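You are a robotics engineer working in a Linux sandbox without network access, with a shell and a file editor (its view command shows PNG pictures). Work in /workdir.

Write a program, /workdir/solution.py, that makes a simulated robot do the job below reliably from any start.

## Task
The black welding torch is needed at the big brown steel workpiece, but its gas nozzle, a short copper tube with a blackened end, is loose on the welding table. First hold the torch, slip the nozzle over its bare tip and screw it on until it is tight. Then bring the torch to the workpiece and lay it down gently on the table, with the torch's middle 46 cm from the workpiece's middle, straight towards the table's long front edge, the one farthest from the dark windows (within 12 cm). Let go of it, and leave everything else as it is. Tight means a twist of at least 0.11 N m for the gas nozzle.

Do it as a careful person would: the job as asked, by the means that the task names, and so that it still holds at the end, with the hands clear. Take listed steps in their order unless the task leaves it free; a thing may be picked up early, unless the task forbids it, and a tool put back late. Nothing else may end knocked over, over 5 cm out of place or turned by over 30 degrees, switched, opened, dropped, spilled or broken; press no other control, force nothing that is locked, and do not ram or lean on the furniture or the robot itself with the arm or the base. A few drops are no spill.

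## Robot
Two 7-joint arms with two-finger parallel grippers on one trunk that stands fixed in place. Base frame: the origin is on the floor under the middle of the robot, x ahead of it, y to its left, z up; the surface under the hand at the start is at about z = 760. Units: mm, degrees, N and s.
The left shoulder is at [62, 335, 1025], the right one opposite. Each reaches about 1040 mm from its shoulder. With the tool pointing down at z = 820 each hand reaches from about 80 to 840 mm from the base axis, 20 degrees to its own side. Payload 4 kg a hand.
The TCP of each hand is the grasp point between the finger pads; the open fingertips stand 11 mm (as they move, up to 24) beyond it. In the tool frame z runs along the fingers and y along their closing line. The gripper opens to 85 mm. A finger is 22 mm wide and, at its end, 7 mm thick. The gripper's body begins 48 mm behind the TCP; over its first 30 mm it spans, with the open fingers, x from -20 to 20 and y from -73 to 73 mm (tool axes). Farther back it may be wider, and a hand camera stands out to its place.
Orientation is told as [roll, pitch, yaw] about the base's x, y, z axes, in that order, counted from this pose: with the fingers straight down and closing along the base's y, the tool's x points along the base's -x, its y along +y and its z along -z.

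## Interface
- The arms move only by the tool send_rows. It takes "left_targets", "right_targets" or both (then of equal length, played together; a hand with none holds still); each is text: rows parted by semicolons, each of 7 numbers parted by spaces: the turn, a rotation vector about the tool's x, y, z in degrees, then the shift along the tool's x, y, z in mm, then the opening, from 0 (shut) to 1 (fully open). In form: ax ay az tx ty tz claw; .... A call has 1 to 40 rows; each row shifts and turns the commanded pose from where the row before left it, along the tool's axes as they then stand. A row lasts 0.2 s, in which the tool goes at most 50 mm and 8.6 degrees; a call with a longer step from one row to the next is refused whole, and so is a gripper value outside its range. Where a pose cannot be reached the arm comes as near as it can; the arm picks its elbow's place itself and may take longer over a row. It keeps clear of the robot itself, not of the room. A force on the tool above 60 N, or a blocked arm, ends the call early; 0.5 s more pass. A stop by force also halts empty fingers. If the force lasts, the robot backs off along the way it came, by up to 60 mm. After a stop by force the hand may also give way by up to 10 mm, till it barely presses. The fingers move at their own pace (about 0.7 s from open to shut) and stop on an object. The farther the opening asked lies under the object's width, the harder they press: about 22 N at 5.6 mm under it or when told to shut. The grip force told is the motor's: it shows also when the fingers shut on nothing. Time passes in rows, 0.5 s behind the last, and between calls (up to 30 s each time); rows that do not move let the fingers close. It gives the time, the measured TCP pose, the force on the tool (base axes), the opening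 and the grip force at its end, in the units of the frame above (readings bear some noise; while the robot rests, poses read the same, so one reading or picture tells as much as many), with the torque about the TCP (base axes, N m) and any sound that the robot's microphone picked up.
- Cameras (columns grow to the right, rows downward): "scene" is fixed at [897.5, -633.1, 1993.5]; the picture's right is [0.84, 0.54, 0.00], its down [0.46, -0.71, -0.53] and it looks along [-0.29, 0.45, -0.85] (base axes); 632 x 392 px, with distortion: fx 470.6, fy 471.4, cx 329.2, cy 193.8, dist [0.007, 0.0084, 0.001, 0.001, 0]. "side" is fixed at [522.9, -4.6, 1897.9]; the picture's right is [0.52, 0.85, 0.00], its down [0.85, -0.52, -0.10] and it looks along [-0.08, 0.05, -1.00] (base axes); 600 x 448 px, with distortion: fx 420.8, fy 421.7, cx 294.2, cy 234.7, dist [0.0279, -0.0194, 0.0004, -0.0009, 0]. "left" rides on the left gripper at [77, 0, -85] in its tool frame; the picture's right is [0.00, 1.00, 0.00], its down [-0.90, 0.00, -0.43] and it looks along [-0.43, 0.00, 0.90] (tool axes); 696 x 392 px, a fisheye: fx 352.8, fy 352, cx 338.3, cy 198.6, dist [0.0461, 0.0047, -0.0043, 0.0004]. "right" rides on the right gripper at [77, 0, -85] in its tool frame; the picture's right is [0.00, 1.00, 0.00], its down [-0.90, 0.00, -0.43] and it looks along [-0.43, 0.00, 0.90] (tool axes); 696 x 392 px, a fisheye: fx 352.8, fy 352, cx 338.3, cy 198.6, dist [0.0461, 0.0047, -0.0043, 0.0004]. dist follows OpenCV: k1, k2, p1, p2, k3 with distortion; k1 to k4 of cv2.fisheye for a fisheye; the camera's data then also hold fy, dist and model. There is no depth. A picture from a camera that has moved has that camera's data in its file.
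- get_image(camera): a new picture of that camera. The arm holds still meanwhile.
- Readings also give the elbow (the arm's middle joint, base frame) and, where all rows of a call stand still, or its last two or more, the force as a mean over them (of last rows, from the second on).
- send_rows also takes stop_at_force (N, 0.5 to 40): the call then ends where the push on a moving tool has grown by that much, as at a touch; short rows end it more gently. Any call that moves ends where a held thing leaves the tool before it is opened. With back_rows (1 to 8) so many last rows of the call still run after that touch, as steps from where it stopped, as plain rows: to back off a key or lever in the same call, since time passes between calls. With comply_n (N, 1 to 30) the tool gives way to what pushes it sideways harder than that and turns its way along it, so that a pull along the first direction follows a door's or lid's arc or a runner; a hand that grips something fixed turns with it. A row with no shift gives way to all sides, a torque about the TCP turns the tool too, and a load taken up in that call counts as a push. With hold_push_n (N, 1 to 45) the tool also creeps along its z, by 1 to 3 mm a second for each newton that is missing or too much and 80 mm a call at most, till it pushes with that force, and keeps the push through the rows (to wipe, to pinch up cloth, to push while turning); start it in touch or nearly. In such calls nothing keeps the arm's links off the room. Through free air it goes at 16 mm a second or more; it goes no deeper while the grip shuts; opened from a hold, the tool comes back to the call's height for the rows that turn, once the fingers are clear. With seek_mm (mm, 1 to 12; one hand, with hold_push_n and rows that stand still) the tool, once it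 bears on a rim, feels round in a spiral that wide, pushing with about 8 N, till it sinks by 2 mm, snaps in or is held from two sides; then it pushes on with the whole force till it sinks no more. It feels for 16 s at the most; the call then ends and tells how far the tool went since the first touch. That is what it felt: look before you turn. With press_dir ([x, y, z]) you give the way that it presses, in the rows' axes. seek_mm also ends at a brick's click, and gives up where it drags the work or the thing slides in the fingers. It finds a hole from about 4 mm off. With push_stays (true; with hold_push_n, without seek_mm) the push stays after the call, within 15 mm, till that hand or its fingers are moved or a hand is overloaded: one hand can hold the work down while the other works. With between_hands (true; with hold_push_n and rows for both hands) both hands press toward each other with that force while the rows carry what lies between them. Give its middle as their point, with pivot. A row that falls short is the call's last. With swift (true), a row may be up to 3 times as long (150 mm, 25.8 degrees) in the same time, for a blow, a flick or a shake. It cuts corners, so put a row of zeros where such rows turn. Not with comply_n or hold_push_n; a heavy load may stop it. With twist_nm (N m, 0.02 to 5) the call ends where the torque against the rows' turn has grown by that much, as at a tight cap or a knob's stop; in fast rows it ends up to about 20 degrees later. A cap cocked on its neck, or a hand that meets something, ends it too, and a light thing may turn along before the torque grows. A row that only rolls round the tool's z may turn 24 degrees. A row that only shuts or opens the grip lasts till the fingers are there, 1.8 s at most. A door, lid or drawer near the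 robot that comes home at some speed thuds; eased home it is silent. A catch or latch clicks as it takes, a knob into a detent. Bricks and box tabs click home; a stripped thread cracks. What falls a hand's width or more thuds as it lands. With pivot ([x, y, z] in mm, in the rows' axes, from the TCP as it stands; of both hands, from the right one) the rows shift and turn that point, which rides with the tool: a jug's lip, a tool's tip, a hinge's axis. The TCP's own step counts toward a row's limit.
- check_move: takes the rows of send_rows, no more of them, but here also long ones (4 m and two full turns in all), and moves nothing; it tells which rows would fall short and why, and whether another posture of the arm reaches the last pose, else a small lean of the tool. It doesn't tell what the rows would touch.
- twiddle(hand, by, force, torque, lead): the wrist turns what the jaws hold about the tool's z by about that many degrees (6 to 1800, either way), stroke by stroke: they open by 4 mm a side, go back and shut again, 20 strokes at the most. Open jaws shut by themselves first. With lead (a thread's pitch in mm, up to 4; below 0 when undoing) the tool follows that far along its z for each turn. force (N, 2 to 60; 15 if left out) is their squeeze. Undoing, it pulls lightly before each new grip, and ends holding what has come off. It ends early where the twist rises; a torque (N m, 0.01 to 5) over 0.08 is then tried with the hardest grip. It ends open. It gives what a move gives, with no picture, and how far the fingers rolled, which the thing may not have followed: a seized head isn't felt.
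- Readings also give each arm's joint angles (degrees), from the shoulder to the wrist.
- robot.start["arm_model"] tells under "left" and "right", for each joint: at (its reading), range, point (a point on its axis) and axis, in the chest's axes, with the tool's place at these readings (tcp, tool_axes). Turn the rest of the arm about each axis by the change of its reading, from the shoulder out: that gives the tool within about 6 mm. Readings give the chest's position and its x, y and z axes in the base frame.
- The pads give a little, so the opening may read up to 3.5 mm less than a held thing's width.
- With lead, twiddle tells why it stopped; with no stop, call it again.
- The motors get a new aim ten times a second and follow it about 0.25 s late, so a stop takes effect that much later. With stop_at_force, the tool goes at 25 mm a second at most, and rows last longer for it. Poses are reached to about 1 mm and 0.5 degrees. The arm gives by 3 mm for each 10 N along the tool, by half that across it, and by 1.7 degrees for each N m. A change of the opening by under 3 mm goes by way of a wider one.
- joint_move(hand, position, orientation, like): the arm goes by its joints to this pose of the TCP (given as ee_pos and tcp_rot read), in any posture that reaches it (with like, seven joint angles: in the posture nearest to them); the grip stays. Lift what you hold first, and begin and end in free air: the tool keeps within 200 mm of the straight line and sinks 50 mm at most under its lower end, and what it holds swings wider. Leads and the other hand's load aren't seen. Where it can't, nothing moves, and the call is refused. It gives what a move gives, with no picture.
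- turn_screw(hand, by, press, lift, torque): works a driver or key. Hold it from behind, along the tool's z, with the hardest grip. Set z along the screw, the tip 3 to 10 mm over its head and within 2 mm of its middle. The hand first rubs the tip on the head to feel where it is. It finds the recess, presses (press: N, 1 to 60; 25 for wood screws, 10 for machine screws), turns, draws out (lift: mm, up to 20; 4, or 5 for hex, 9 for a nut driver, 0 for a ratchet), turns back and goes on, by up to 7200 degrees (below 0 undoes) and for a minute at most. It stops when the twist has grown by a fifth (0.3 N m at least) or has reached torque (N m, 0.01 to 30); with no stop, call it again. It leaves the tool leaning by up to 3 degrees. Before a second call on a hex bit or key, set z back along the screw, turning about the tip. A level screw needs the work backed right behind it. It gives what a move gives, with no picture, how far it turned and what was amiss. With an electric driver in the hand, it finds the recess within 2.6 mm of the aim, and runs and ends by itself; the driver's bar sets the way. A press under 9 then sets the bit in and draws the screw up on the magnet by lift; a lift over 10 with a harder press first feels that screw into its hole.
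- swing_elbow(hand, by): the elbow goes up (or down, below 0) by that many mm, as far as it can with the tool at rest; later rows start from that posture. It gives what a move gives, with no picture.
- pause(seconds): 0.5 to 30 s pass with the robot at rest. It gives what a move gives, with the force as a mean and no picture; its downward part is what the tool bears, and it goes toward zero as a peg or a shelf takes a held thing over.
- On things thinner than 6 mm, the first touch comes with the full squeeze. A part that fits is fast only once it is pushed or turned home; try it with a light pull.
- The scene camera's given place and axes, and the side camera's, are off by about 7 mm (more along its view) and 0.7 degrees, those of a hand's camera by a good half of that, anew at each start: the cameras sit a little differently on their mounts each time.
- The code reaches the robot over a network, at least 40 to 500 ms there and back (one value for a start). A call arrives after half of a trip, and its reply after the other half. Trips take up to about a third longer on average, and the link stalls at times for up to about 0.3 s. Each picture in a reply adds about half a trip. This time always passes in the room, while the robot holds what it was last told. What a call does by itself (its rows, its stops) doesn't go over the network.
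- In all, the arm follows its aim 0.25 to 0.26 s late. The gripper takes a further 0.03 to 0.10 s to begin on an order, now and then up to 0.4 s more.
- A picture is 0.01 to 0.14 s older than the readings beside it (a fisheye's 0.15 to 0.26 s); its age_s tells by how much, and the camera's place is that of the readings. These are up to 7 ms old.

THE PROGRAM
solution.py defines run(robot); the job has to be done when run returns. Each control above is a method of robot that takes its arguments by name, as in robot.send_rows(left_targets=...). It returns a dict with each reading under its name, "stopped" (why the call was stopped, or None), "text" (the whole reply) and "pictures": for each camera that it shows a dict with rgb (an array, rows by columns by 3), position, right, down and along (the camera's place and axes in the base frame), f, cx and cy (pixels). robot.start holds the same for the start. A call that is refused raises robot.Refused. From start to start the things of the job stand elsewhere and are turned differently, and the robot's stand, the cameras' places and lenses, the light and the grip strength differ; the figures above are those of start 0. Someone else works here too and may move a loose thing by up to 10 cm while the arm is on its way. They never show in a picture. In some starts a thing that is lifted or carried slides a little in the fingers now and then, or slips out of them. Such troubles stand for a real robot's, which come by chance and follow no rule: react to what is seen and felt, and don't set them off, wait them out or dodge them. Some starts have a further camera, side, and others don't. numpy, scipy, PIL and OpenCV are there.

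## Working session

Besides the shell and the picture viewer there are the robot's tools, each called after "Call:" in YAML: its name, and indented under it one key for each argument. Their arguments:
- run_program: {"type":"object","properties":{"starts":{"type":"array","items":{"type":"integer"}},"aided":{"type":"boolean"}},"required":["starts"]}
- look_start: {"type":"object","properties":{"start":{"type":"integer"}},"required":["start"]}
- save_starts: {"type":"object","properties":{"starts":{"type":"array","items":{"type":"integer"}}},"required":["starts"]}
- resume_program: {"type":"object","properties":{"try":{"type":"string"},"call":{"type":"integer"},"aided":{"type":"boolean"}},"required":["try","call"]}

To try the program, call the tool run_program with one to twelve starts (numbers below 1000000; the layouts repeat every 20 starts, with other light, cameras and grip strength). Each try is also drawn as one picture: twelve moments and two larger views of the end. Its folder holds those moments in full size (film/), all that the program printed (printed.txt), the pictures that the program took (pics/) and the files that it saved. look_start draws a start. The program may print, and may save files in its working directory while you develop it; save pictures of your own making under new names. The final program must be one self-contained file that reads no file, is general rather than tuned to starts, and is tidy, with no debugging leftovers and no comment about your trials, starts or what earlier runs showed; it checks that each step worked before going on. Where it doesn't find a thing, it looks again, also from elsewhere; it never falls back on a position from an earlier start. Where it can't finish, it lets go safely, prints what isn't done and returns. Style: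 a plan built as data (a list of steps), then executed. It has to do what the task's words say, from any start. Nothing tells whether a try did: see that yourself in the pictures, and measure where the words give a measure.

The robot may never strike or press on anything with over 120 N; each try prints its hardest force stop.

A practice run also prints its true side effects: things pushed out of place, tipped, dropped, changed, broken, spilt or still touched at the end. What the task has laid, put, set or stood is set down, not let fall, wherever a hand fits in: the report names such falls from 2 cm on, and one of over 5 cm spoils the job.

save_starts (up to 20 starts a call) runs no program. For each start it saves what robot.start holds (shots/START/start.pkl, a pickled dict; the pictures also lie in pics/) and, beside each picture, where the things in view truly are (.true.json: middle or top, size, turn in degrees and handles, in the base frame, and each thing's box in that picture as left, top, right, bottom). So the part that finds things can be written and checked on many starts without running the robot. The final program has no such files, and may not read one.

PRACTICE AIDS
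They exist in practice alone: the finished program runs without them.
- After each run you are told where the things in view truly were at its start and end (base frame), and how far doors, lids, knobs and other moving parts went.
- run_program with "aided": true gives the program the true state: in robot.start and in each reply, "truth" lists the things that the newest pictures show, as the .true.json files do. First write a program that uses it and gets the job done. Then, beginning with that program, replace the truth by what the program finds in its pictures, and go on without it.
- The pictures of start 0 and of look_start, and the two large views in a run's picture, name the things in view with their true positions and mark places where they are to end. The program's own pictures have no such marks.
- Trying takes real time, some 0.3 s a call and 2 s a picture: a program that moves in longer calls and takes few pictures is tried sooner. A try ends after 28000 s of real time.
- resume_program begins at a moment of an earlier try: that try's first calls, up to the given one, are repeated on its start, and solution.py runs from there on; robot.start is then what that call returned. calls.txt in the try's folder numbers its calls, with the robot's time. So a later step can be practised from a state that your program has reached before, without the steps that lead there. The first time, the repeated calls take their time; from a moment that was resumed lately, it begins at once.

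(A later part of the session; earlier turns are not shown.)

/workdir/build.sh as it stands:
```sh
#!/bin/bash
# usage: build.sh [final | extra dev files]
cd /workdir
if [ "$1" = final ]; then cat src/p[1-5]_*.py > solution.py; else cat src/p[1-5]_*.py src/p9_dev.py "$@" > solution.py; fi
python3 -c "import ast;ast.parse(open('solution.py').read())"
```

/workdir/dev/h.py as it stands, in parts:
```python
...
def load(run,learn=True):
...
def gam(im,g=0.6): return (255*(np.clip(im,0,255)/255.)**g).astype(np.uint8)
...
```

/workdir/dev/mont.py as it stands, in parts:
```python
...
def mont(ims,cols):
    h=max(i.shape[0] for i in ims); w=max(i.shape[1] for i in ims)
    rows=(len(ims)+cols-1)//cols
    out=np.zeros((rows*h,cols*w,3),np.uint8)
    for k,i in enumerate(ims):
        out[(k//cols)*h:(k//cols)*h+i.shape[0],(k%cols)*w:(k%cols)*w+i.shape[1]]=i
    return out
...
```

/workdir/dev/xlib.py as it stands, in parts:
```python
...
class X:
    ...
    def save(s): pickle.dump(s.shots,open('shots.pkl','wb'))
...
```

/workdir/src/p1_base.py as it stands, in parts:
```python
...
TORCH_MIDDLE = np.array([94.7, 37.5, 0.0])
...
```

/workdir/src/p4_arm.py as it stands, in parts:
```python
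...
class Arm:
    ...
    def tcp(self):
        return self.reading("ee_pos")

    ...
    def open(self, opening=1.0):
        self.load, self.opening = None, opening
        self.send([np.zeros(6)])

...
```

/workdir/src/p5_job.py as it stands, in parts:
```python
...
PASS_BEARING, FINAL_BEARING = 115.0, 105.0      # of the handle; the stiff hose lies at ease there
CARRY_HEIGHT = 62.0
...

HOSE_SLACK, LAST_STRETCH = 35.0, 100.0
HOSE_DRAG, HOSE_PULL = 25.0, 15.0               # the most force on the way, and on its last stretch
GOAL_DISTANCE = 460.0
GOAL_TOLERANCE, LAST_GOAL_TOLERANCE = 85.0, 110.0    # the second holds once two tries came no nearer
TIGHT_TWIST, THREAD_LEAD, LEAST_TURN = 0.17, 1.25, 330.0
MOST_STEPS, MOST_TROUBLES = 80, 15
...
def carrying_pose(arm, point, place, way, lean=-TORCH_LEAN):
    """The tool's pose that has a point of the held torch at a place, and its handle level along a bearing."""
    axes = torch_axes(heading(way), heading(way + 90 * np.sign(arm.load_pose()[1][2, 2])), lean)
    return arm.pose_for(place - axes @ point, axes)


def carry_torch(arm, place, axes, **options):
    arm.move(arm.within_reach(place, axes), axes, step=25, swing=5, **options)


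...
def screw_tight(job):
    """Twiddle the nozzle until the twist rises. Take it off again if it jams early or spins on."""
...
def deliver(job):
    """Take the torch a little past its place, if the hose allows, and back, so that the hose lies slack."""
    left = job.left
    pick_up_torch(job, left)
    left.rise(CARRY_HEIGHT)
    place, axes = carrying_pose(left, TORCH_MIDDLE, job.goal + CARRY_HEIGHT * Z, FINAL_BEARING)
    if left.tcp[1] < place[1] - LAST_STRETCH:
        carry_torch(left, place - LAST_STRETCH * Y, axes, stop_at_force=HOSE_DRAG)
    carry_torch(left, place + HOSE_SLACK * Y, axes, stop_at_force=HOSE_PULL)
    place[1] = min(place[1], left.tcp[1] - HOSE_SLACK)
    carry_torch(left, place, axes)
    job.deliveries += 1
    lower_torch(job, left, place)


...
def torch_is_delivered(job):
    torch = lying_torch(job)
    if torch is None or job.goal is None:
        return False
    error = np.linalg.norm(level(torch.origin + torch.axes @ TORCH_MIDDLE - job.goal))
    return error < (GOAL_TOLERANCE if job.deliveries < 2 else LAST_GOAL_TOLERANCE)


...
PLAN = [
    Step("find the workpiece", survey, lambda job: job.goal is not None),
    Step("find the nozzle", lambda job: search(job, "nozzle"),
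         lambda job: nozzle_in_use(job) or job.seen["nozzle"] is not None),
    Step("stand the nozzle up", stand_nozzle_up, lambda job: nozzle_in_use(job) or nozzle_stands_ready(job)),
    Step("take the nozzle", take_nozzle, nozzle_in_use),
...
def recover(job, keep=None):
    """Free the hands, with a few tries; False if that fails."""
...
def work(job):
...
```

Call:
resume_program:
  try: "040_start35"
  call: 78
  aided: true

```text
start 35: the program ran to its end; ended at 353 s after 93 calls; force stops 0; side effects: torch is still touched; picture: runs/041_start35/film.png
truly, at the start (base frame, mm): welding torch middle [471.0, -277.0, 771.0], turned -90.0 degrees; welding table top [686.0, -22.0, 760.0], turned -90.0 degrees; torch trigger middle [506.0, -263.0, 774.0], slid to -0.0 (shut 0.0, open 4.0); gas nozzle middle [500.0, 20.0, 793.0], turned -90.0 degrees
truly, at the end (base frame, mm): welding torch middle [620.0, 317.0, 806.0], turned 154.0 degrees; welding table top [686.0, -22.0, 760.0], turned -90.0 degrees; torch trigger middle [617.0, 280.0, 809.0], slid to -0.0 (shut 0.0, open 4.0); gas nozzle middle [581.0, 488.0, 796.0], turned -30.0 degrees; tee joint test piece middle [320.0, 520.0, 785.0], turned -90.0 degrees
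truly, parts that move: torch trigger slides from 0 (shut) to 4 (open) mm: -0 at the start, -0 to -0 on the way, -0 at the end
[-0.1   0.01 -0.06]
   y 200 [602.  201.2 834.9] [ -0.48  -9.72 -10.59] [-0.11 -0.03 -0.01]
   y 290 [600.6 292.9 836.5] [ -0.2   -7.36 -10.61] [-0.12 -0.08  0.07]
   y 190 [604.7 195.  834.6] [  0.    -3.78 -10.13] [-0.16 -0.07  0.25]
   # pic 130 279.7 left G [[615.0, 159.0, 779.0]] mid [620.0, 261.0, 774.0] noz [579.0, 432.0, 772.0] 95
   # find_torch (([615.65, 158.95, 779.04]), (109.1), 'bend', (-1.0))
   RELEASED far 290 at 175 lies [615.65 158.95 779.04]
   # pic 133 283.9 left G [[615.0, 159.0, 779.0]] mid [620.0, 261.0, 774.0] noz [579.0, 432.0, 772.0] 95
   # find_torch (([616.59, 159.01, 779.07]), (109.2), 'bend', (-1.0))
   # pic 136 287.7 left G [[615.0, 159.0, 779.0]] mid [620.0, 261.0, 774.0] noz [579.0, 432.0, 772.0] 95
   # find_torch (([616.04, 158.32, 779.07]), (108.9), 'bend', (-1.0))
   y 250 [601.7 246.2 832.9] [ -0.33  -7.57 -10.45] [-0.15 -0.06  0.02]
   y 215 [603.7 218.4 837.5] [  0.04  -3.16 -10.2 ] [-0.18 -0.06  0.22]
   # pic 146 308.1 left G [[612.0, 198.0, 779.0]] mid [619.0, 300.0, 774.0] noz [581.0, 471.0, 772.0] 95
   # find_torch (([613.28, 197.51, 779.04]), (108.0), 'bend', (-1.0))
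   RELEASED far 250 at 200 lies [613.28 197.51 779.04]
   # pic 149 312.1 left G [[612.0, 198.0, 779.0]] mid [619.0, 300.0, 774.0] noz [581.0, 471.0, 772.0] 95
   # find_torch (([613.93, 197.69, 779.03]), (108.2), 'bend', (-1.0))
   # pic 152 316.5 left G [[612.0, 198.0, 779.0]] mid [619.0, 300.0, 774.0] noz [581.0, 471.0, 772.0] 95
   # find_torch (([613.39, 197.48, 779.03]), (107.9), 'bend', (-1.0))
   y 270 [602.  265.  833.4] [ -0.28  -7.41 -10.79] [-0.11 -0.05  0.08]
   y 235 [603.2 237.7 834.6] [  0.07  -2.83 -10.01] [-0.16 -0.08  0.24]
   # pic 162 336.9 left G [[613.0, 217.0, 779.0]] mid [620.0, 319.0, 774.0] noz [582.0, 490.0, 772.0] 95
   # find_torch (([614.19, 216.4 , 779.02]), (108.0), 'bend', (-1.0))
   RELEASED far 270 at 220 lies [614.19 216.4  779.02]
   # pic 165 341.2 left G [[613.0, 217.0, 779.0]] mid [620.0, 319.0, 774.0] noz [582.0, 490.0, 772.0] 95
   # find_torch (([615.22, 216.24, 779.01]), (108.3), 'bend', (-1.0))
   # pic 168 345.4 left G [[613.0, 217.0, 779.0]] mid [620.0, 319.0, 774.0] noz [582.0, 490.0, 772.0] 95
   # find_torch (([614.67, 216.29, 779.01]), (107.8), 'bend', (-1.0))
   # result None goal [617.96 277.63 761.12] clock 352.8 calls 171
   # calib left [ 2.57  2.55 -4.99 -0.26 -0.25  0.24] [596.89 104.56  -0.05 760.51]
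   # calib right [-0.86 -0.37 -1.57 -0.31 -0.27 -0.03] [597.01 104.62  -0.05 760.54]
```

```bash
cd /workdir; grep -v "#" runs/041_start35/printed.txt | cut -c1-150
```

```text
   y 40 [602.7  38.9 834.4] [  0.76  -3.26 -10.  ] [-0.17 -0.08  0.38]
   y 60 [602.3  58.2 834.9] [  0.59  -3.87 -10.25] [-0.14 -0.07  0.32]
   y 80 [601.9  78.1 834.9] [  0.91  -4.36 -10.23] [-0.14 -0.06  0.36]
   y 100 [603.4  98.2 835.3] [  0.55  -6.5  -10.83] [-0.12 -0.03  0.25]
   y 120 [601.9 112.6 835.7] [  0.95 -14.14 -11.48] [-0.06 -0.02  0.12]
   y 140 [602.4 138.3 834.6] [  0.88 -14.   -11.11] [-0.05 -0.02  0.03]
   y 160 [602.3 159.3 835.1] [  0.93 -12.97 -10.91] [-0.08  0.01  0.04]
   y 180 [602.9 179.8 835.7] [  0.96 -11.61 -10.64] [-0.15 -0.05  0.12]
   y 200 [602.9 200.9 835.9] [  0.68  -9.78 -10.66] [-0.11 -0.02  0.18]
   y 220 [603.6 220.8 835.8] [  0.45 -10.3  -11.21] [-0.13 -0.03  0.11]
   y 240 [602.7 241.8 836.2] [  0.73  -8.95 -10.67] [-0.12 -0.07  0.17]
   y 260 [602.2 259.7 836.1] [  0.55 -10.39 -10.77] [-0.1  -0.03  0.12]
   y 280 [602.7 280.1 835.6] [  0.46  -9.46 -10.67] [-0.12 -0.05  0.1 ]
   y 300 [602.3 300.6 834.9] [  0.29  -8.29 -10.99] [-0.12 -0.04  0.1 ]
   y 320 [602.7 321.2 835.1] [ -0.05  -7.76 -10.61] [-0.13 -0.04  0.08]
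   y 340 [602.3 340.8 835.2] [  0.08  -8.09 -10.96] [-0.1  -0.07  0.06]
   y 320 [602.5 325.1 835. ] [  0.25  -3.87 -10.23] [-0.15 -0.06  0.28]
   y 300 [602.9 301.2 835.6] [ 0.29 -2.39 -9.96] [-0.18 -0.11  0.29]
   y 280 [602.5 279.8 835.2] [  0.39  -3.47 -10.31] [-0.16 -0.06  0.24]
   y 260 [602.5 261.  835.7] [  0.02  -2.46 -10.08] [-0.15 -0.11  0.33]
   y 240 [602.7 239.9 834. ] [  0.3   -2.88 -10.3 ] [-0.18 -0.04  0.23]
   y 220 [603.1 219.9 834.5] [  0.03  -3.1  -10.  ] [-0.14 -0.07  0.26]
   y 200 [602.1 199.6 834.8] [  0.16  -3.88 -10.34] [-0.16 -0.05  0.21]
   y 180 [602.  179.5 835.7] [  0.08  -3.91 -10.35] [-0.12 -0.04  0.21]
   y 160 [602.  158.8 834.7] [  0.21  -4.62 -10.6 ] [-0.11 -0.1   0.21]
   y 140 [601.9 139.4 835.1] [  0.25  -4.75 -10.15] [-0.15 -0.04  0.18]
   y 120 [602.  120.3 834.1] [  0.01  -4.49 -10.15] [-0.16 -0.03  0.2 ]
   y 100 [603.  101.8 834.9] [  0.27  -2.84 -10.22] [-0.18 -0.09  0.22]
   y 80 [603.8  82.4 834.5] [ 0.76 -0.67 -9.42] [-0.25 -0.08  0.36]
   y 100 [601.4  95.1 834.7] [ -0.35  -6.04 -10.62] [-0.09 -0.03  0.11]
   y 120 [601.3 115.4 835.4] [ -0.58 -10.03 -11.17] [-0.07  0.02 -0.03]
   y 140 [600.9 136.5 835.5] [ -0.59 -12.16 -11.16] [-0.1   0.   -0.13]
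   y 160 [602.  159.6 835.6] [ -0.45 -10.57 -11.03] [-0.11 -0.05 -0.1 ]
   y 180 [602.2 180.7 835.3] [ -0.24  -9.97 -10.7 ] [-0.1   0.01 -0.06]
   y 200 [602.  201.2 834.9] [ -0.48  -9.72 -10.59] [-0.11 -0.03 -0.01]
   y 290 [600.6 292.9 836.5] [ -0.2   -7.36 -10.61] [-0.12 -0.08  0.07]
   y 190 [604.7 195.  834.6] [  0.    -3.78 -10.13] [-0.16 -0.07  0.25]
   RELEASED far 290 at 175 lies [615.65 158.95 779.04]
   y 250 [601.7 246.2 832.9] [ -0.33  -7.57 -10.45] [-0.15 -0.06  0.02]
   y 215 [603.7 218.4 837.5] [  0.04  -3.16 -10.2 ] [-0.18 -0.06  0.22]
   RELEASED far 250 at 200 lies [613.28 197.51 779.04]
   y 270 [602.  265.  833.4] [ -0.28  -7.41 -10.79] [-0.11 -0.05  0.08]
   y 235 [603.2 237.7 834.6] [  0.07  -2.83 -10.01] [-0.16 -0.08  0.24]
   RELEASED far 270 at 220 lies [614.19 216.4  779.02]
```

```bash
cd /workdir && python3 - <<'E'
s=open('src/p5_job.py').read()
def rep(a,b):
    global s
    assert s.count(a)==1,(a,s.count(a)); s=s.replace(a,b)
rep("""HOSE_SLACK, LAST_STRETCH = 35.0, 100.0
HOSE_DRAG, HOSE_PULL = 25.0, 15.0               # the most force on the way, and on its last stretch
""","""HOSE_SLACK, HOSE_PULL = 35.0, 23.0
""")
rep("""GOAL_TOLERANCE, LAST_GOAL_TOLERANCE = 85.0, 110.0    # the second holds once two tries came no nearer
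""","""GOAL_TOLERANCE, LAST_GOAL_TOLERANCE = 80.0, 105.0    # the second holds after three deliveries
""")
rep("""    place, axes = carrying_pose(left, TORCH_MIDDLE, job.goal + CARRY_HEIGHT * Z, FINAL_BEARING)
    if left.tcp[1] < place[1] - LAST_STRETCH:
        carry_torch(left, place - LAST_STRETCH * Y, axes, stop_at_force=HOSE_DRAG)
""","""    allowance = min(job.deliveries, 2) * HOSE_SLACK       # for a hose that has drawn the torch back before
    place, axes = carrying_pose(left, TORCH_MIDDLE, job.goal + [0, allowance, CARRY_HEIGHT], FINAL_BEARING)
""")
rep("job.deliveries < 2 else","job.deliveries < 3 else")
open('src/p5_job.py','w').write(s)
E
cat > /tmp/r.py <<'E'

RESUME=('040_start23',70)
def experiment(job):
    recover(job)
    PLAN[:] = PLAN[:8]
    return work(job)
E
./build.sh /tmp/r.py
```

```text
(no output)
```

Call:
resume_program:
  try: "040_start23"
  call: 70
  aided: true

```text
start 23: the program ran to its end; ended at 950 s after 390 calls; force stops 0; side effects: torch is still touched; picture: runs/042_start23/film.png
truly, at the start (base frame, mm): welding torch middle [521.0, -327.0, 771.0], turned -90.0 degrees; welding table top [736.0, -72.0, 760.0], turned -90.0 degrees; torch trigger middle [556.0, -313.0, 774.0], slid to -0.0 (shut 0.0, open 4.0); gas nozzle middle [550.0, -30.0, 793.0], turned -90.0 degrees; tee joint test piece middle [370.0, 470.0, 785.0], turned -90.0 degrees
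truly, at the end (base frame, mm): welding torch middle [581.0, -179.0, 959.0], turned -180.0 degrees; welding table top [736.0, -72.0, 760.0], turned -90.0 degrees; torch trigger middle [595.0, -214.0, 957.0], slid to -0.0 (shut 0.0, open 4.0); gas nozzle middle [470.0, -42.0, 954.0], turned 1.0 degrees; tee joint test piece middle [370.0, 470.0, 785.0], turned -90.0 degrees
truly, parts that move: torch trigger slides from 0 (shut) to 4 (open) mm: -0 at the start, -0 to -0 on the way, -0 at the end
  -0.02  0.03] ey [ 0.   -0.99  0.14]
   # find_tip None
Trouble: the torch's tip was not seen
   # pic 417 860.4 right G [[622.0, -321.0, 779.0]] mid [520.0, -318.0, 774.0] noz [349.0, -362.0, 772.0] 95
   # find_torch (([ 623.24, -320.9 ,  778.76]), (-159.6), 'bend', (-1.0))
Step: hold the torch
   # call 417 clock 860.4
   # pic 420 865.9 right G [[622.0, -321.0, 779.0]] mid [520.0, -318.0, 774.0] noz [349.0, -362.0, 772.0] 95
   # find_torch (([ 623.02, -320.86,  778.76]), (-159.7), 'bend', (-1.0))
   # pic 423 870.7 right G [[622.0, -321.0, 779.0]] mid [520.0, -318.0, 774.0] noz [349.0, -362.0, 772.0] 95
   # find_torch (([ 622.77, -320.67,  778.76]), (-159.8), 'bend', (-1.0))
Step: screw the nozzle tight
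   # call 427 clock 883.5
   # pic 431 890.3 left G [[620.0, -273.0, 957.0]] mid [580.0, -179.0, 960.0] noz [469.0, -42.0, 954.0] 84 torch in right [15.06  0.12  3.71] ex [-1.   -0.02  0.05] ey [ 0.   -0.99  0.15]
   # pic 434 895.7 left G [[620.0, -274.0, 957.0]] mid [580.0, -179.0, 960.0] noz [469.0, -42.0, 954.0] 84 torch in right [15.75  0.83  3.46] ex [-1.   -0.03  0.05] ey [ 0.   -0.99  0.15]
   # find_tip None
Trouble: the torch's tip was not seen
   # pic 443 915.4 right G [[623.0, -323.0, 779.0]] mid [521.0, -317.0, 774.0] noz [349.0, -356.0, 772.0] 95
   # find_torch (([ 623.31, -322.94,  778.77]), (-161.1), 'bend', (-1.0))
Step: hold the torch
   # call 443 clock 915.4
   # pic 446 920.5 right G [[623.0, -323.0, 779.0]] mid [521.0, -317.0, 774.0] noz [349.0, -356.0, 772.0] 95
   # find_torch (([ 623.41, -322.9 ,  778.77]), (-161.4), 'bend', (-1.0))
   # pic 449 925.5 right G [[623.0, -323.0, 779.0]] mid [521.0, -317.0, 774.0] noz [349.0, -356.0, 772.0] 95
   # find_torch (([ 623.74, -322.77,  778.77]), (-161.2), 'bend', (-1.0))
Step: screw the nozzle tight
   # call 453 clock 938.0
   # pic 457 944.6 left G [[621.0, -274.0, 956.0]] mid [581.0, -179.0, 959.0] noz [470.0, -42.0, 954.0] 84 torch in right [16.85  0.33  3.17] ex [-1.   -0.03  0.06] ey [ 0.   -0.99  0.15]
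   # pic 460 949.9 left G [[621.0, -273.0, 956.0]] mid [581.0, -179.0, 959.0] noz [470.0, -42.0, 954.0] 84 torch in right [16.3  -0.28  3.28] ex [-1.   -0.02  0.05] ey [-0.   -0.99  0.15]
   # find_tip None
Trouble: the torch's tip was not seen
   # result False goal [769.17 408.73 760.21] clock 949.9 calls 460
   # calib left [-1.98 -2.3  -2.    0.13  0.05  0.21] [545.34 105.93   0.   760.28]
   # calib right [-4.59  4.33  2.97 -0.18  0.18 -0.12] [545.34 105.93   0.   760.27]
```

```bash
cd /workdir; grep -v "# pic" runs/042_start23/printed.txt | cut -c1-200; cat > /tmp/r.py <<'E'

RESUME=('040_start23',70)
def experiment(job):
    global LEAST_TURN
    LEAST_TURN = 2000.0
    try: screw_tight(job)
    except Trouble as t: print('Trouble', t, job.turned)
    LEAST_TURN = 330.0
    recover(job)
    PLAN[:] = PLAN[:8]
    return work(job)
E
./build.sh /tmp/r.py
```

```text
   # find_torch (([ 614.29, -292.94,  778.7 ]), (-137.3), 'bend', (-1.0))
Step: hold the torch
   # call 79 clock 152.2
   # find_torch (([ 614.67, -292.62,  778.7 ]), (-137.5), 'bend', (-1.0))
   # find_torch (([ 614.17, -292.6 ,  778.7 ]), (-137.4), 'bend', (-1.0))
Step: screw the nozzle tight
   # call 89 clock 172.4
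   # find_tip None
Trouble: the torch's tip was not seen
   # find_torch (([ 613.86, -297.78,  778.71]), (-140.3), 'bend', (-1.0))
Step: hold the torch
   # call 105 clock 204.0
   # find_torch (([ 614.46, -297.5 ,  778.71]), (-140.5), 'bend', (-1.0))
   # find_torch (([ 614.22, -297.61,  778.71]), (-140.5), 'bend', (-1.0))
Step: screw the nozzle tight
   # call 115 clock 225.0
   # find_tip None
Trouble: the torch's tip was not seen
   # find_torch (([ 614.36, -298.53,  778.69]), (-141.9), 'bend', (-1.0))
Step: hold the torch
   # call 131 clock 257.0
   # find_torch (([ 614.23, -298.35,  778.69]), (-141.9), 'bend', (-1.0))
   # find_torch (([ 614.64, -298.31,  778.69]), (-142.0), 'bend', (-1.0))
Step: screw the nozzle tight
   # call 141 clock 279.0
   # find_tip None
Trouble: the torch's tip was not seen
   # find_torch (([ 615.41, -299.84,  778.72]), (-143.2), 'bend', (-1.0))
Step: hold the torch
   # call 157 clock 311.1
   # find_torch (([ 615.29, -299.55,  778.72]), (-143.3), 'bend', (-1.0))
   # find_torch (([ 615.44, -299.78,  778.72]), (-143.4), 'bend', (-1.0))
Step: screw the nozzle tight
   # call 167 clock 332.5
   # find_tip None
Trouble: the torch's tip was not seen
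   # find_torch (([ 621.6 , -300.14,  778.76]), (-144.8), 'bend', (-1.0))
Step: hold the torch
   # call 183 clock 365.4
   # find_torch (([ 621.64, -299.92,  778.76]), (-144.8), 'bend', (-1.0))
   # find_torch (([ 621.35, -300.08,  778.76]), (-145.0), 'bend', (-1.0))
Step: screw the nozzle tight
   # call 193 clock 388.0
   # find_tip None
Trouble: the torch's tip was not seen
   # find_torch (([ 620.54, -301.62,  778.8 ]), (-146.9), 'bend', (-1.0))
Step: hold the torch
   # call 209 clock 420.3
   # find_torch (([ 620.96, -301.05,  778.8 ]), (-147.1), 'bend', (-1.0))
   # find_torch (([ 620.43, -301.54,  778.8 ]), (-147.2), 'bend', (-1.0))
Step: screw the nozzle tight
   # call 219 clock 444.1
   # find_tip None
Trouble: the torch's tip was not seen
   # find_torch (([ 620.65, -303.79,  778.8 ]), (-148.5), 'bend', (-1.0))
Step: hold the torch
   # call 235 clock 476.4
   # find_torch (([ 620.88, -303.16,  778.8 ]), (-148.6), 'bend', (-1.0))
   # find_torch (([ 620.96, -303.13,  778.8 ]), (-148.6), 'bend', (-1.0))
Step: screw the nozzle tight
   # call 245 clock 498.0
   # find_tip None
Trouble: the torch's tip was not seen
   # find_torch (([ 621.89, -305.05,  778.79]), (-149.8), 'bend', (-1.0))
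Step: hold the torch
   # call 261 clock 529.8
   # find_torch (([ 621.82, -304.78,  778.79]), (-149.9), 'bend', (-1.0))
   # find_torch (([ 621.75, -304.7 ,  778.79]), (-149.9), 'bend', (-1.0))
Step: screw the nozzle tight
   # call 271 clock 552.0
   # find_tip None
Trouble: the torch's tip was not seen
   # find_torch (([ 622.6, -307.3,  778.8]), (-151.4), 'bend', (-1.0))
Step: hold the torch
   # call 287 clock 584.0
   # find_torch (([ 622.71, -307.16,  778.8 ]), (-151.5), 'bend', (-1.0))
   # find_torch (([ 622.75, -306.91,  778.8 ]), (-151.6), 'bend', (-1.0))
Step: screw the nozzle tight
   # call 297 clock 608.5
   # find_tip None
Trouble: the torch's tip was not seen
   # find_torch (([ 622.59, -311.35,  778.79]), (-153.0), 'bend', (-1.0))
Step: hold the torch
   # call 313 clock 640.5
   # find_torch (([ 623.6 , -310.98,  778.79]), (-153.1), 'bend', (-1.0))
   # find_torch (([ 622.75, -311.08,  778.79]), (-153.3), 'bend', (-1.0))
Step: screw the nozzle tight
   # call 323 clock 662.8
   # find_tip None
Trouble: the torch's tip was not seen
   # find_torch (([ 623.37, -313.67,  778.77]), (-154.7), 'bend', (-1.0))
Step: hold the torch
   # call 339 clock 694.3
   # find_torch (([ 623.79, -313.28,  778.77]), (-154.6), 'bend', (-1.0))
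   # find_torch (([ 623.17, -313.55,  778.77]), (-155.0), 'bend', (-1.0))
Step: screw the nozzle tight
   # call 349 clock 716.5
   # find_tip None
Trouble: the torch's tip was not seen
   # find_torch (([ 622.13, -315.63,  778.76]), (-155.9), 'bend', (-1.0))
Step: hold the torch
   # call 365 clock 748.2
   # find_torch (([ 623.07, -315.52,  778.76]), (-155.9), 'bend', (-1.0))
   # find_torch (([ 622.5 , -315.58,  778.76]), (-156.0), 'bend', (-1.0))
Step: screw the nozzle tight
   # call 375 clock 771.2
   # find_tip None
Trouble: the torch's tip was not seen
   # find_torch (([ 622.93, -318.46,  778.75]), (-157.6), 'bend', (-1.0))
Step: hold the torch
   # call 391 clock 802.2
   # find_torch (([ 623.06, -318.48,  778.75]), (-157.8), 'bend', (-1.0))
   # find_torch (([ 623.2 , -318.33,  778.75]), (-157.6), 'bend', (-1.0))
Step: screw the nozzle tight
   # call 401 clock 827.4
   # find_tip None
Trouble: the torch's tip was not seen
   # find_torch (([ 623.24, -320.9 ,  778.76]), (-159.6), 'bend', (-1.0))
Step: hold the torch
   # call 417 clock 860.4
   # find_torch (([ 623.02, -320.86,  778.76]), (-159.7), 'bend', (-1.0))
   # find_torch (([ 622.77, -320.67,  778.76]), (-159.8), 'bend', (-1.0))
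Step: screw the nozzle tight
   # call 427 clock 883.5
   # find_tip None
Trouble: the torch's tip was not seen
   # find_torch (([ 623.31, -322.94,  778.77]), (-161.1), 'bend', (-1.0))
Step: hold the torch
   # call 443 clock 915.4
   # find_torch (([ 623.41, -322.9 ,  778.77]), (-161.4), 'bend', (-1.0))
   # find_torch (([ 623.74, -322.77,  778.77]), (-161.2), 'bend', (-1.0))
Step: screw the nozzle tight
   # call 453 clock 938.0
   # find_tip None
Trouble: the torch's tip was not seen
   # result False goal [769.17 408.73 760.21] clock 949.9 calls 460
   # calib left [-1.98 -2.3  -2.    0.13  0.05  0.21] [545.34 105.93   0.   760.28]
   # calib right [-4.59  4.33  2.97 -0.18  0.18 -0.12] [545.34 105.93   0.   760.27]
```

Call:
resume_program:
  try: "040_start23"
  call: 70
  aided: true

```text
start 23: the program ran to its end; ended at 319 s after 48 calls; force stops 0; side effects: torch/cap is still touched; picture: runs/043_start23/film.png
truly, at the start (base frame, mm): welding torch middle [521.0, -327.0, 771.0], turned -90.0 degrees; welding table top [736.0, -72.0, 760.0], turned -90.0 degrees; torch trigger middle [556.0, -313.0, 774.0], slid to -0.0 (shut 0.0, open 4.0); gas nozzle middle [550.0, -30.0, 793.0], turned -90.0 degrees; tee joint test piece middle [370.0, 470.0, 785.0], turned -90.0 degrees
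truly, at the end (base frame, mm): welding torch middle [517.0, -320.0, 770.0], turned -99.0 degrees; welding table top [736.0, -72.0, 760.0], turned -90.0 degrees; gas nozzle middle [467.0, 73.0, 969.0], turned 1.0 degrees; torch trigger middle [553.0, -311.0, 774.0], slid to -0.0 (shut 0.0, open 4.0); tee joint test piece middle [370.0, 470.0, 785.0], turned -90.0 degrees
truly, parts that move: torch trigger slides from 0 (shut) to 4 (open) mm: -0 at the start, -0 to -0 on the way, -0 at the end
ead and is still held'] [470.4, -23.1, 959.1] [-1.2, -0.1, -0.5]
Trouble the nozzle does not screw on as it should 0.0
   # pic 81 256.7 right G [[614.0, -291.0, 779.0]] mid [518.0, -325.0, 771.0] noz [468.0, 67.0, 967.0] 86 noz in left [ 1.34 -0.09 10.14]
   # find_torch (([ 615.69, -290.2 ,  778.7 ]), (-138.7), 'bend', (-1.0))
Trouble while freeing the hands: joint_move was refused: it found no way there; nothing moved
Trouble while freeing the hands: joint_move was refused: it found no way there; nothing moved
Trouble while freeing the hands: joint_move was refused: it found no way there; nothing moved
Trouble while freeing the hands: joint_move was refused: it found no way there; nothing moved
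Trouble while freeing the hands: joint_move was refused: it found no way there; nothing moved
Step: hold the torch
   # call 86 clock 269.1
   # pic 89 276.7 right G [[614.0, -291.0, 779.0]] mid [518.0, -325.0, 771.0] noz [468.0, 67.0, 967.0] 86 noz in left [ 1.41 -0.16 10.13]
   # find_torch (([ 616.07, -289.83,  778.7 ]), (-138.8), 'bend', (-1.0))
   # pic 92 280.8 right G [[614.0, -291.0, 779.0]] mid [518.0, -325.0, 771.0] noz [468.0, 67.0, 967.0] 86 noz in left [ 1.34 -0.11 10.14]
   # find_torch (([ 616.3 , -289.73,  778.7 ]), (-138.7), 'bend', (-1.0))
Step: slip the nozzle over the tip
   # call 96 clock 294.3
   # 97 296.1 send_rows left ['left hand out of reach, approached as far as the arm can: row 4 (row 4: joint 7 at its end (1 is at the shoulder); short by 3.0 mm and 7.0 degrees)'] [467.4, 82.3, 969.4] [0.6, -0.7, 0.1]
Trouble: the left arm fell short
   # pic 103 307.5 right G [[616.0, -294.0, 779.0]] mid [517.0, -320.0, 770.0] noz [467.0, 73.0, 969.0] 86 noz in left [0.6  0.33 9.29]
   # find_torch (([ 617.18, -293.46,  778.7 ]), (-143.5), 'bend', (-1.0))
Trouble while freeing the hands: joint_move was refused: it found no way there; nothing moved
Trouble while freeing the hands: joint_move was refused: it found no way there; nothing moved
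Trouble while freeing the hands: joint_move was refused: it found no way there; nothing moved
Trouble while freeing the hands: joint_move was refused: it found no way there; nothing moved
Trouble while freeing the hands: joint_move was refused: it found no way there; nothing moved
   # result False goal [769.17 408.73 760.21] clock 319.1 calls 108
   # calib left [-1.79 -2.15 -1.85  0.12  0.02  0.22] [545.17 105.82  -0.01 760.2 ]
   # calib right [-4.84  4.5   3.03 -0.16  0.15 -0.14] [545.17 105.82  -0.01 760.2 ]
```

```bash
cd /workdir; grep -v "# pic" runs/043_start23/printed.txt | cut -c1-200
```

```text
   # 72 171.1 twiddle left ['fingers rolled: 325.0', 'strokes: 4', 'stopped: the twist at the wrist rose to the torque asked for'] [469.1, -32.4, 962.0] [-0.6, 0.2, 0.1]
   # 73 237.7 twiddle left ['fingers rolled: -691.0', 'strokes: 6', 'stopped: it has come off its thread and is still held'] [470.4, -23.1, 959.1] [-1.2, -0.1, -0.5]
Trouble the nozzle does not screw on as it should 0.0
   # find_torch (([ 615.69, -290.2 ,  778.7 ]), (-138.7), 'bend', (-1.0))
Trouble while freeing the hands: joint_move was refused: it found no way there; nothing moved
Trouble while freeing the hands: joint_move was refused: it found no way there; nothing moved
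Trouble while freeing the hands: joint_move was refused: it found no way there; nothing moved
Trouble while freeing the hands: joint_move was refused: it found no way there; nothing moved
Trouble while freeing the hands: joint_move was refused: it found no way there; nothing moved
Step: hold the torch
   # call 86 clock 269.1
   # find_torch (([ 616.07, -289.83,  778.7 ]), (-138.8), 'bend', (-1.0))
   # find_torch (([ 616.3 , -289.73,  778.7 ]), (-138.7), 'bend', (-1.0))
Step: slip the nozzle over the tip
   # call 96 clock 294.3
   # 97 296.1 send_rows left ['left hand out of reach, approached as far as the arm can: row 4 (row 4: joint 7 at its end (1 is at the shoulder); short by 3.0 mm and 7.0 degrees)'] [467.4, 82.3, 969.4
Trouble: the left arm fell short
   # find_torch (([ 617.18, -293.46,  778.7 ]), (-143.5), 'bend', (-1.0))
Trouble while freeing the hands: joint_move was refused: it found no way there; nothing moved
Trouble while freeing the hands: joint_move was refused: it found no way there; nothing moved
Trouble while freeing the hands: joint_move was refused: it found no way there; nothing moved
Trouble while freeing the hands: joint_move was refused: it found no way there; nothing moved
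Trouble while freeing the hands: joint_move was refused: it found no way there; nothing moved
   # result False goal [769.17 408.73 760.21] clock 319.1 calls 108
   # calib left [-1.79 -2.15 -1.85  0.12  0.02  0.22] [545.17 105.82  -0.01 760.2 ]
   # calib right [-4.84  4.5   3.03 -0.16  0.15 -0.14] [545.17 105.82  -0.01 760.2 ]
```

```bash
cd /workdir && cut -c1-230 runs/043_start23/log.txt | head -30; grep -n "get_image left" runs/042_start23/log.txt | head -4 | cut -c1-120; python3 - <<'E'
exec(open('/workdir/dev/h.py').read())
from PIL import Image
D=pickle.load(open('runs/042_start23/shots.pkl','rb'))
S=[s for s in D['shots'] if s['cam']=='left'][:2]
Image.fromarray(mont([cv2.resize(gam(s['pic']['rgb'])[20:300,190:490],None,fx=2.4,fy=2.4,interpolation=cv2.INTER_CUBIC) for s in S],2)).save('dev/a.png')
E
```

```text
71 132.8 send_rows left p[468.5, -30.8, 962.8] r[85.3, 0.1, -180.0] F[0.06, 0.02, 0.31] T[-0.02, 0.01, 0.01] w37.9,36.7 J[14.6, 51.0, 10.6, 113.8, -98.6, 91.2, 73.5] E[379.0, 255.6, 1291.0] []
72 171.1 twiddle left p[469.1, -32.4, 962.0] r[67.9, -78.7, -157.9] F[0.08, -0.31, -0.12] T[-0.02, 0.0, 0.01] w35.2,36.7 J[2.9, 51.6, -6.4, 113.4, -94.6, 79.2, -4.1] E[387.3, 322.5, 1287.5] ['fingers rolled: 325.0', 'strokes: 4', 
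73 237.7 twiddle left p[470.4, -23.1, 959.1] r[-83.1, 49.7, 5.7] F[-1.2, -0.1, -0.5] T[-0.03, -0.04, 0.01] w21.4,36.7 J[-6.6, 53.6, -18.2, 113.1, -90.0, 70.4, -154.1] E[394.6, 374.2, 1275.2] ['fingers rolled: -691.0', 'strokes: 6'
74 238.5 send_rows left p[470.4, -23.1, 959.0] r[-83.1, 49.7, 5.7] F[-0.07, -0.24, -1.01] T[0.01, 0.0, 0.02] w21.4,36.7 J[-6.6, 53.6, -18.2, 113.1, -90.0, 70.4, -154.1] E[394.6, 374.2, 1275.2] []
75 244.2 send_rows left p[468.8, 77.1, 966.8] r[-83.1, 49.6, 5.7] F[0.2, -0.9, -0.7] T[0.03, 0.0, 0.01] w21.4,36.7 J[-17.1, 51.6, -13.2, 113.4, -77.7, 78.3, -157.3] E[370.7, 433.2, 1288.8] []
76 248.6 send_rows right p[604.6, -297.6, 826.1] r[-0.1, -0.6, -135.8] F[-0.7, -4.0, -10.4] T[0.03, 0.09, -0.55] w21.4,36.7 J[-13.8, 49.3, -32.0, 81.2, 28.6, 58.2, 19.7] E[364.2, -413.6, 1304.3] []
77 251.5 send_rows right p[604.1, -296.6, 784.4] r[-0.1, -0.8, -135.2] F[-0.5, -1.5, -6.0] T[-0.15, 0.25, -0.43] w21.4,36.7 J[-12.7, 52.8, -30.1, 82.7, 30.3, 53.5, 18.8] E[380.0, -410.5, 1281.4] []
78 253.7 send_rows right p[604.1, -297.0, 785.3] r[0.2, -0.5, -135.7] F[-0.28, -0.15, -1.04] T[-0.01, 0.02, -0.02] w21.4,85.3 J[-12.7, 52.4, -29.9, 83.1, 30.3, 52.9, 18.3] E[379.3, -409.1, 1282.3] []
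79 255.6 send_rows right p[603.7, -297.0, 911.4] r[0.2, -0.4, -134.7] F[-0.5, 0.3, 0.3] T[0.0, 0.01, 0.01] w21.4,85.3 J[-14.2, 43.0, -33.7, 75.9, 24.4, 68.5, 24.0] E[332.3, -406.0, 1334.1] []
80 256.7 pause left p[468.7, 77.2, 966.7] r[-83.2, 49.6, 5.7] F[0.12, 0.07, -1.13] T[0.02, 0.03, -0.02] w21.4,85.3 J[-17.1, 51.6, -13.2, 113.4, -77.7, 78.3, -157.3] E[372.5, 432.7, 1287.8] []
81 256.7 get_image right p[603.6, -297.0, 910.5] r[0.1, -0.5, -134.7] F[0.5, -0.2, 0.3] T[0.0, -0.02, 0.01] w21.4,85.3 J[-14.2, 43.1, -33.7, 75.8, 24.4, 68.6, 24.0] E[332.3, -406.0, 1334.1] []
82 265.1 joint_move right p[429.5, -400.3, 1060.1] r[-0.1, -0.1, 90.0] F[0.2, -0.3, 0.1] T[0.01, -0.01, -0.01] w21.4,85.3 J[-46.8, 14.0, -45.3, 92.3, 10.0, 77.8, -89.7] E[123.0, -407.6, 1434.6] []
83 266.1 send_rows right p[429.7, -400.1, 1059.9] r[-0.1, -0.1, 90.1] F[0.41, -0.14, -0.15] T[-0.01, -0.05, -0.01] w21.4,85.3 J[-46.8, 14.1, -45.3, 92.3, 10.0, 77.8, -89.7] E[121.8, -407.5, 1433.5] []
84 267.1 send_rows right p[429.7, -400.1, 1060.0] r[-0.1, -0.1, 90.1] F[-0.16, -0.35, -0.04] T[-0.05, -0.02, -0.01] w21.4,85.3 J[-46.8, 14.0, -45.3, 92.3, 10.1, 77.8, -89.7] E[121.8, -407.5, 1433.5] []
85 268.1 send_rows right p[429.7, -400.1, 1060.0] r[-0.1, -0.1, 90.1] F[-0.06, -0.28, 0.1] T[0.01, 0.02, 0.02] w21.4,85.3 J[-46.8, 14.0, -45.3, 92.3, 10.1, 77.8, -89.7] E[121.8, -407.5, 1433.5] []
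86 269.1 send_rows right p[429.7, -400.1, 1060.0] r[-0.1, -0.1, 90.1] F[0.22, 0.1, 0.1] T[-0.01, -0.01, 0.01] w21.4,85.3 J[-46.8, 14.0, -45.3, 92.3, 10.0, 77.8, -89.7] E[121.8, -407.5, 1433.5] []
87 275.6 joint_move right p[633.5, -274.5, 923.4] r[-0.2, 0.1, -138.6] F[-0.3, -0.2, 0.2] T[-0.02, -0.01, -0.03] w21.4,85.3 J[-11.5, 46.6, -35.6, 67.0, 25.9, 74.0, 19.0] E[356.3, -399.6, 1317.3] []
88 276.7 pause left p[468.7, 77.2, 966.6] r[-83.2, 49.6, 5.7] F[-0.05, 0.28, -0.43] T[-0.01, 0.01, -0.02] w21.4,85.3 J[-17.1, 51.6, -13.2, 113.4, -77.7, 78.3, -157.3] E[372.5, 432.7, 1287.8] []
89 276.7 get_image right p[633.4, -274.6, 923.7] r[-0.1, 0.1, -138.7] F[-0.1, -0.7, -0.1] T[0.0, 0.0, -0.02] w21.4,85.3 J[-11.5, 46.6, -35.6, 67.0, 25.9, 74.0, 19.0] E[356.3, -399.6, 1317.3] []
90 279.6 send_rows right p[604.3, -302.1, 838.4] r[0.2, 0.0, -138.7] F[0.2, 0.0, 0.8] T[0.0, -0.02, 0.0] w21.4,85.3 J[-15.0, 48.1, -33.0, 81.5, 28.6, 58.7, 17.2] E[358.8, -418.2, 1308.0] []
91 280.8 pause left p[468.7, 77.2, 966.7] r[-83.1, 49.6, 5.7] F[-0.1, -0.08, -0.62] T[0.04, -0.02, -0.02] w21.4,85.3 J[-17.1, 51.6, -13.2, 113.4, -77.7, 78.3, -157.3] E[372.5, 432.7, 1287.8] []
92 280.8 get_image right p[604.3, -302.0, 838.6] r[0.2, 0.0, -138.6] F[0.0, 0.2, 0.0] T[-0.01, 0.01, 0.02] w21.4,85.3 J[-15.0, 48.1, -33.0, 81.4, 28.6, 58.7, 17.2] E[358.8, -418.2, 1308.0] []
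93 286.0 send_rows right p[604.6, -301.5, 782.4] r[0.2, 0.0, -138.6] F[0.2, -0.4, 1.1] T[-0.03, 0.0, 0.01] w21.4,69.3 J[-13.7, 52.6, -30.3, 83.7, 30.8, 52.0, 15.4] E[382.5, -414.8, 1283.7] []
94 287.8 send_rows right p[604.4, -301.5, 782.9] r[0.1, -0.1, -138.9] F[-1.39, 0.58, 0.67] T[-0.24, 0.35, -0.28] w21.4,36.9 J[-13.7, 52.6, -30.3, 83.6, 30.7, 52.2, 15.2] E[381.4, -416.1, 1282.8] []
95 290.1 send_rows right p[603.8, -303.1, 958.8] r[-0.1, -0.6, -139.9] F[0.0, -4.3, -11.0] T[-0.06, 0.26, -0.63] w21.4,36.9 J[-15.3, 40.8, -35.6, 70.8, 23.3, 75.9, 20.7] E[321.5, -406.5, 1347.5] []
96 294.3 send_rows right p[607.7, -260.6, 960.3] r[-20.1, 0.6, 135.7] F[1.0, -1.7, -9.4] T[-0.17, -0.12, 0.06] w21.4,36.9 J[-15.6, 29.5, -23.0, 89.9, -2.6, 47.2, -45.8] E[255.9, -391.1, 1390.0] []
97 296.1 send_rows left p[467.4, 82.3, 969.4] r[-76.0, 70.5, 13.9] F[0.6, -0.7, 0.1] T[0.02, 0.0, 0.04] w21.4,36.9 J[5.1, 51.0, 19.8, 114.8, -86.1, 102.1, -175.3] E[386.3, 307.3, 1287.7] ['left hand out of reach, approached as far
98 300.4 send_rows right p[603.6, -301.2, 824.7] r[-0.4, -0.1, -140.1] F[0.5, -3.2, -10.0] T[-0.01, 0.07, -0.56] w21.4,36.9 J[-15.2, 49.5, -33.2, 81.7, 29.2, 57.8, 15.3] E[365.8, -418.1, 1300.8] []
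99 303.2 send_rows right p[604.9, -299.0, 784.3] r[-0.1, 0.3, -139.7] F[1.4, -0.8, -7.7] T[0.03, -0.09, -0.42] w21.4,36.9 J[-14.1, 52.7, -31.2, 83.6, 31.1, 52.3, 14.1] E[385.0, -418.1, 1281.1] []
100 304.5 send_rows right p[604.0, -298.2, 784.0] r[-0.4, 0.1, -138.9] F[-0.14, -0.34, -1.03] T[0.0, -0.01, 0.02] w21.4,85.2 J[-14.1, 52.9, -31.5, 83.3, 31.1, 52.8, 14.9] E[381.4, -418.0, 1283.2] []
23:93 179.1 get_image left p[460.7, 103.7, 976.7] r[82.0, 44.8, 176.0] F[0.2, 0.0, -0.4] T[0.01, 0.02, 0.0] w85.0,37.2 J
26:96 184.1 get_image left p[460.9, 101.4, 977.4] r[82.1, -44.5, -172.6] F[0.3, 0.4, 0.1] T[-0.01, 0.0, 0.0] w85.0,37.2 
49:119 231.7 get_image left p[460.2, 98.6, 977.3] r[81.7, 44.9, 176.2] F[-0.2, 0.0, 0.5] T[0.01, 0.0, 0.0] w85.0,37.2 J[
52:122 236.5 get_image left p[461.0, 101.2, 975.9] r[82.1, -44.8, -173.0] F[-0.1, 0.0, 0.1] T[0.0, -0.01, 0.0] w85.0,37.
```

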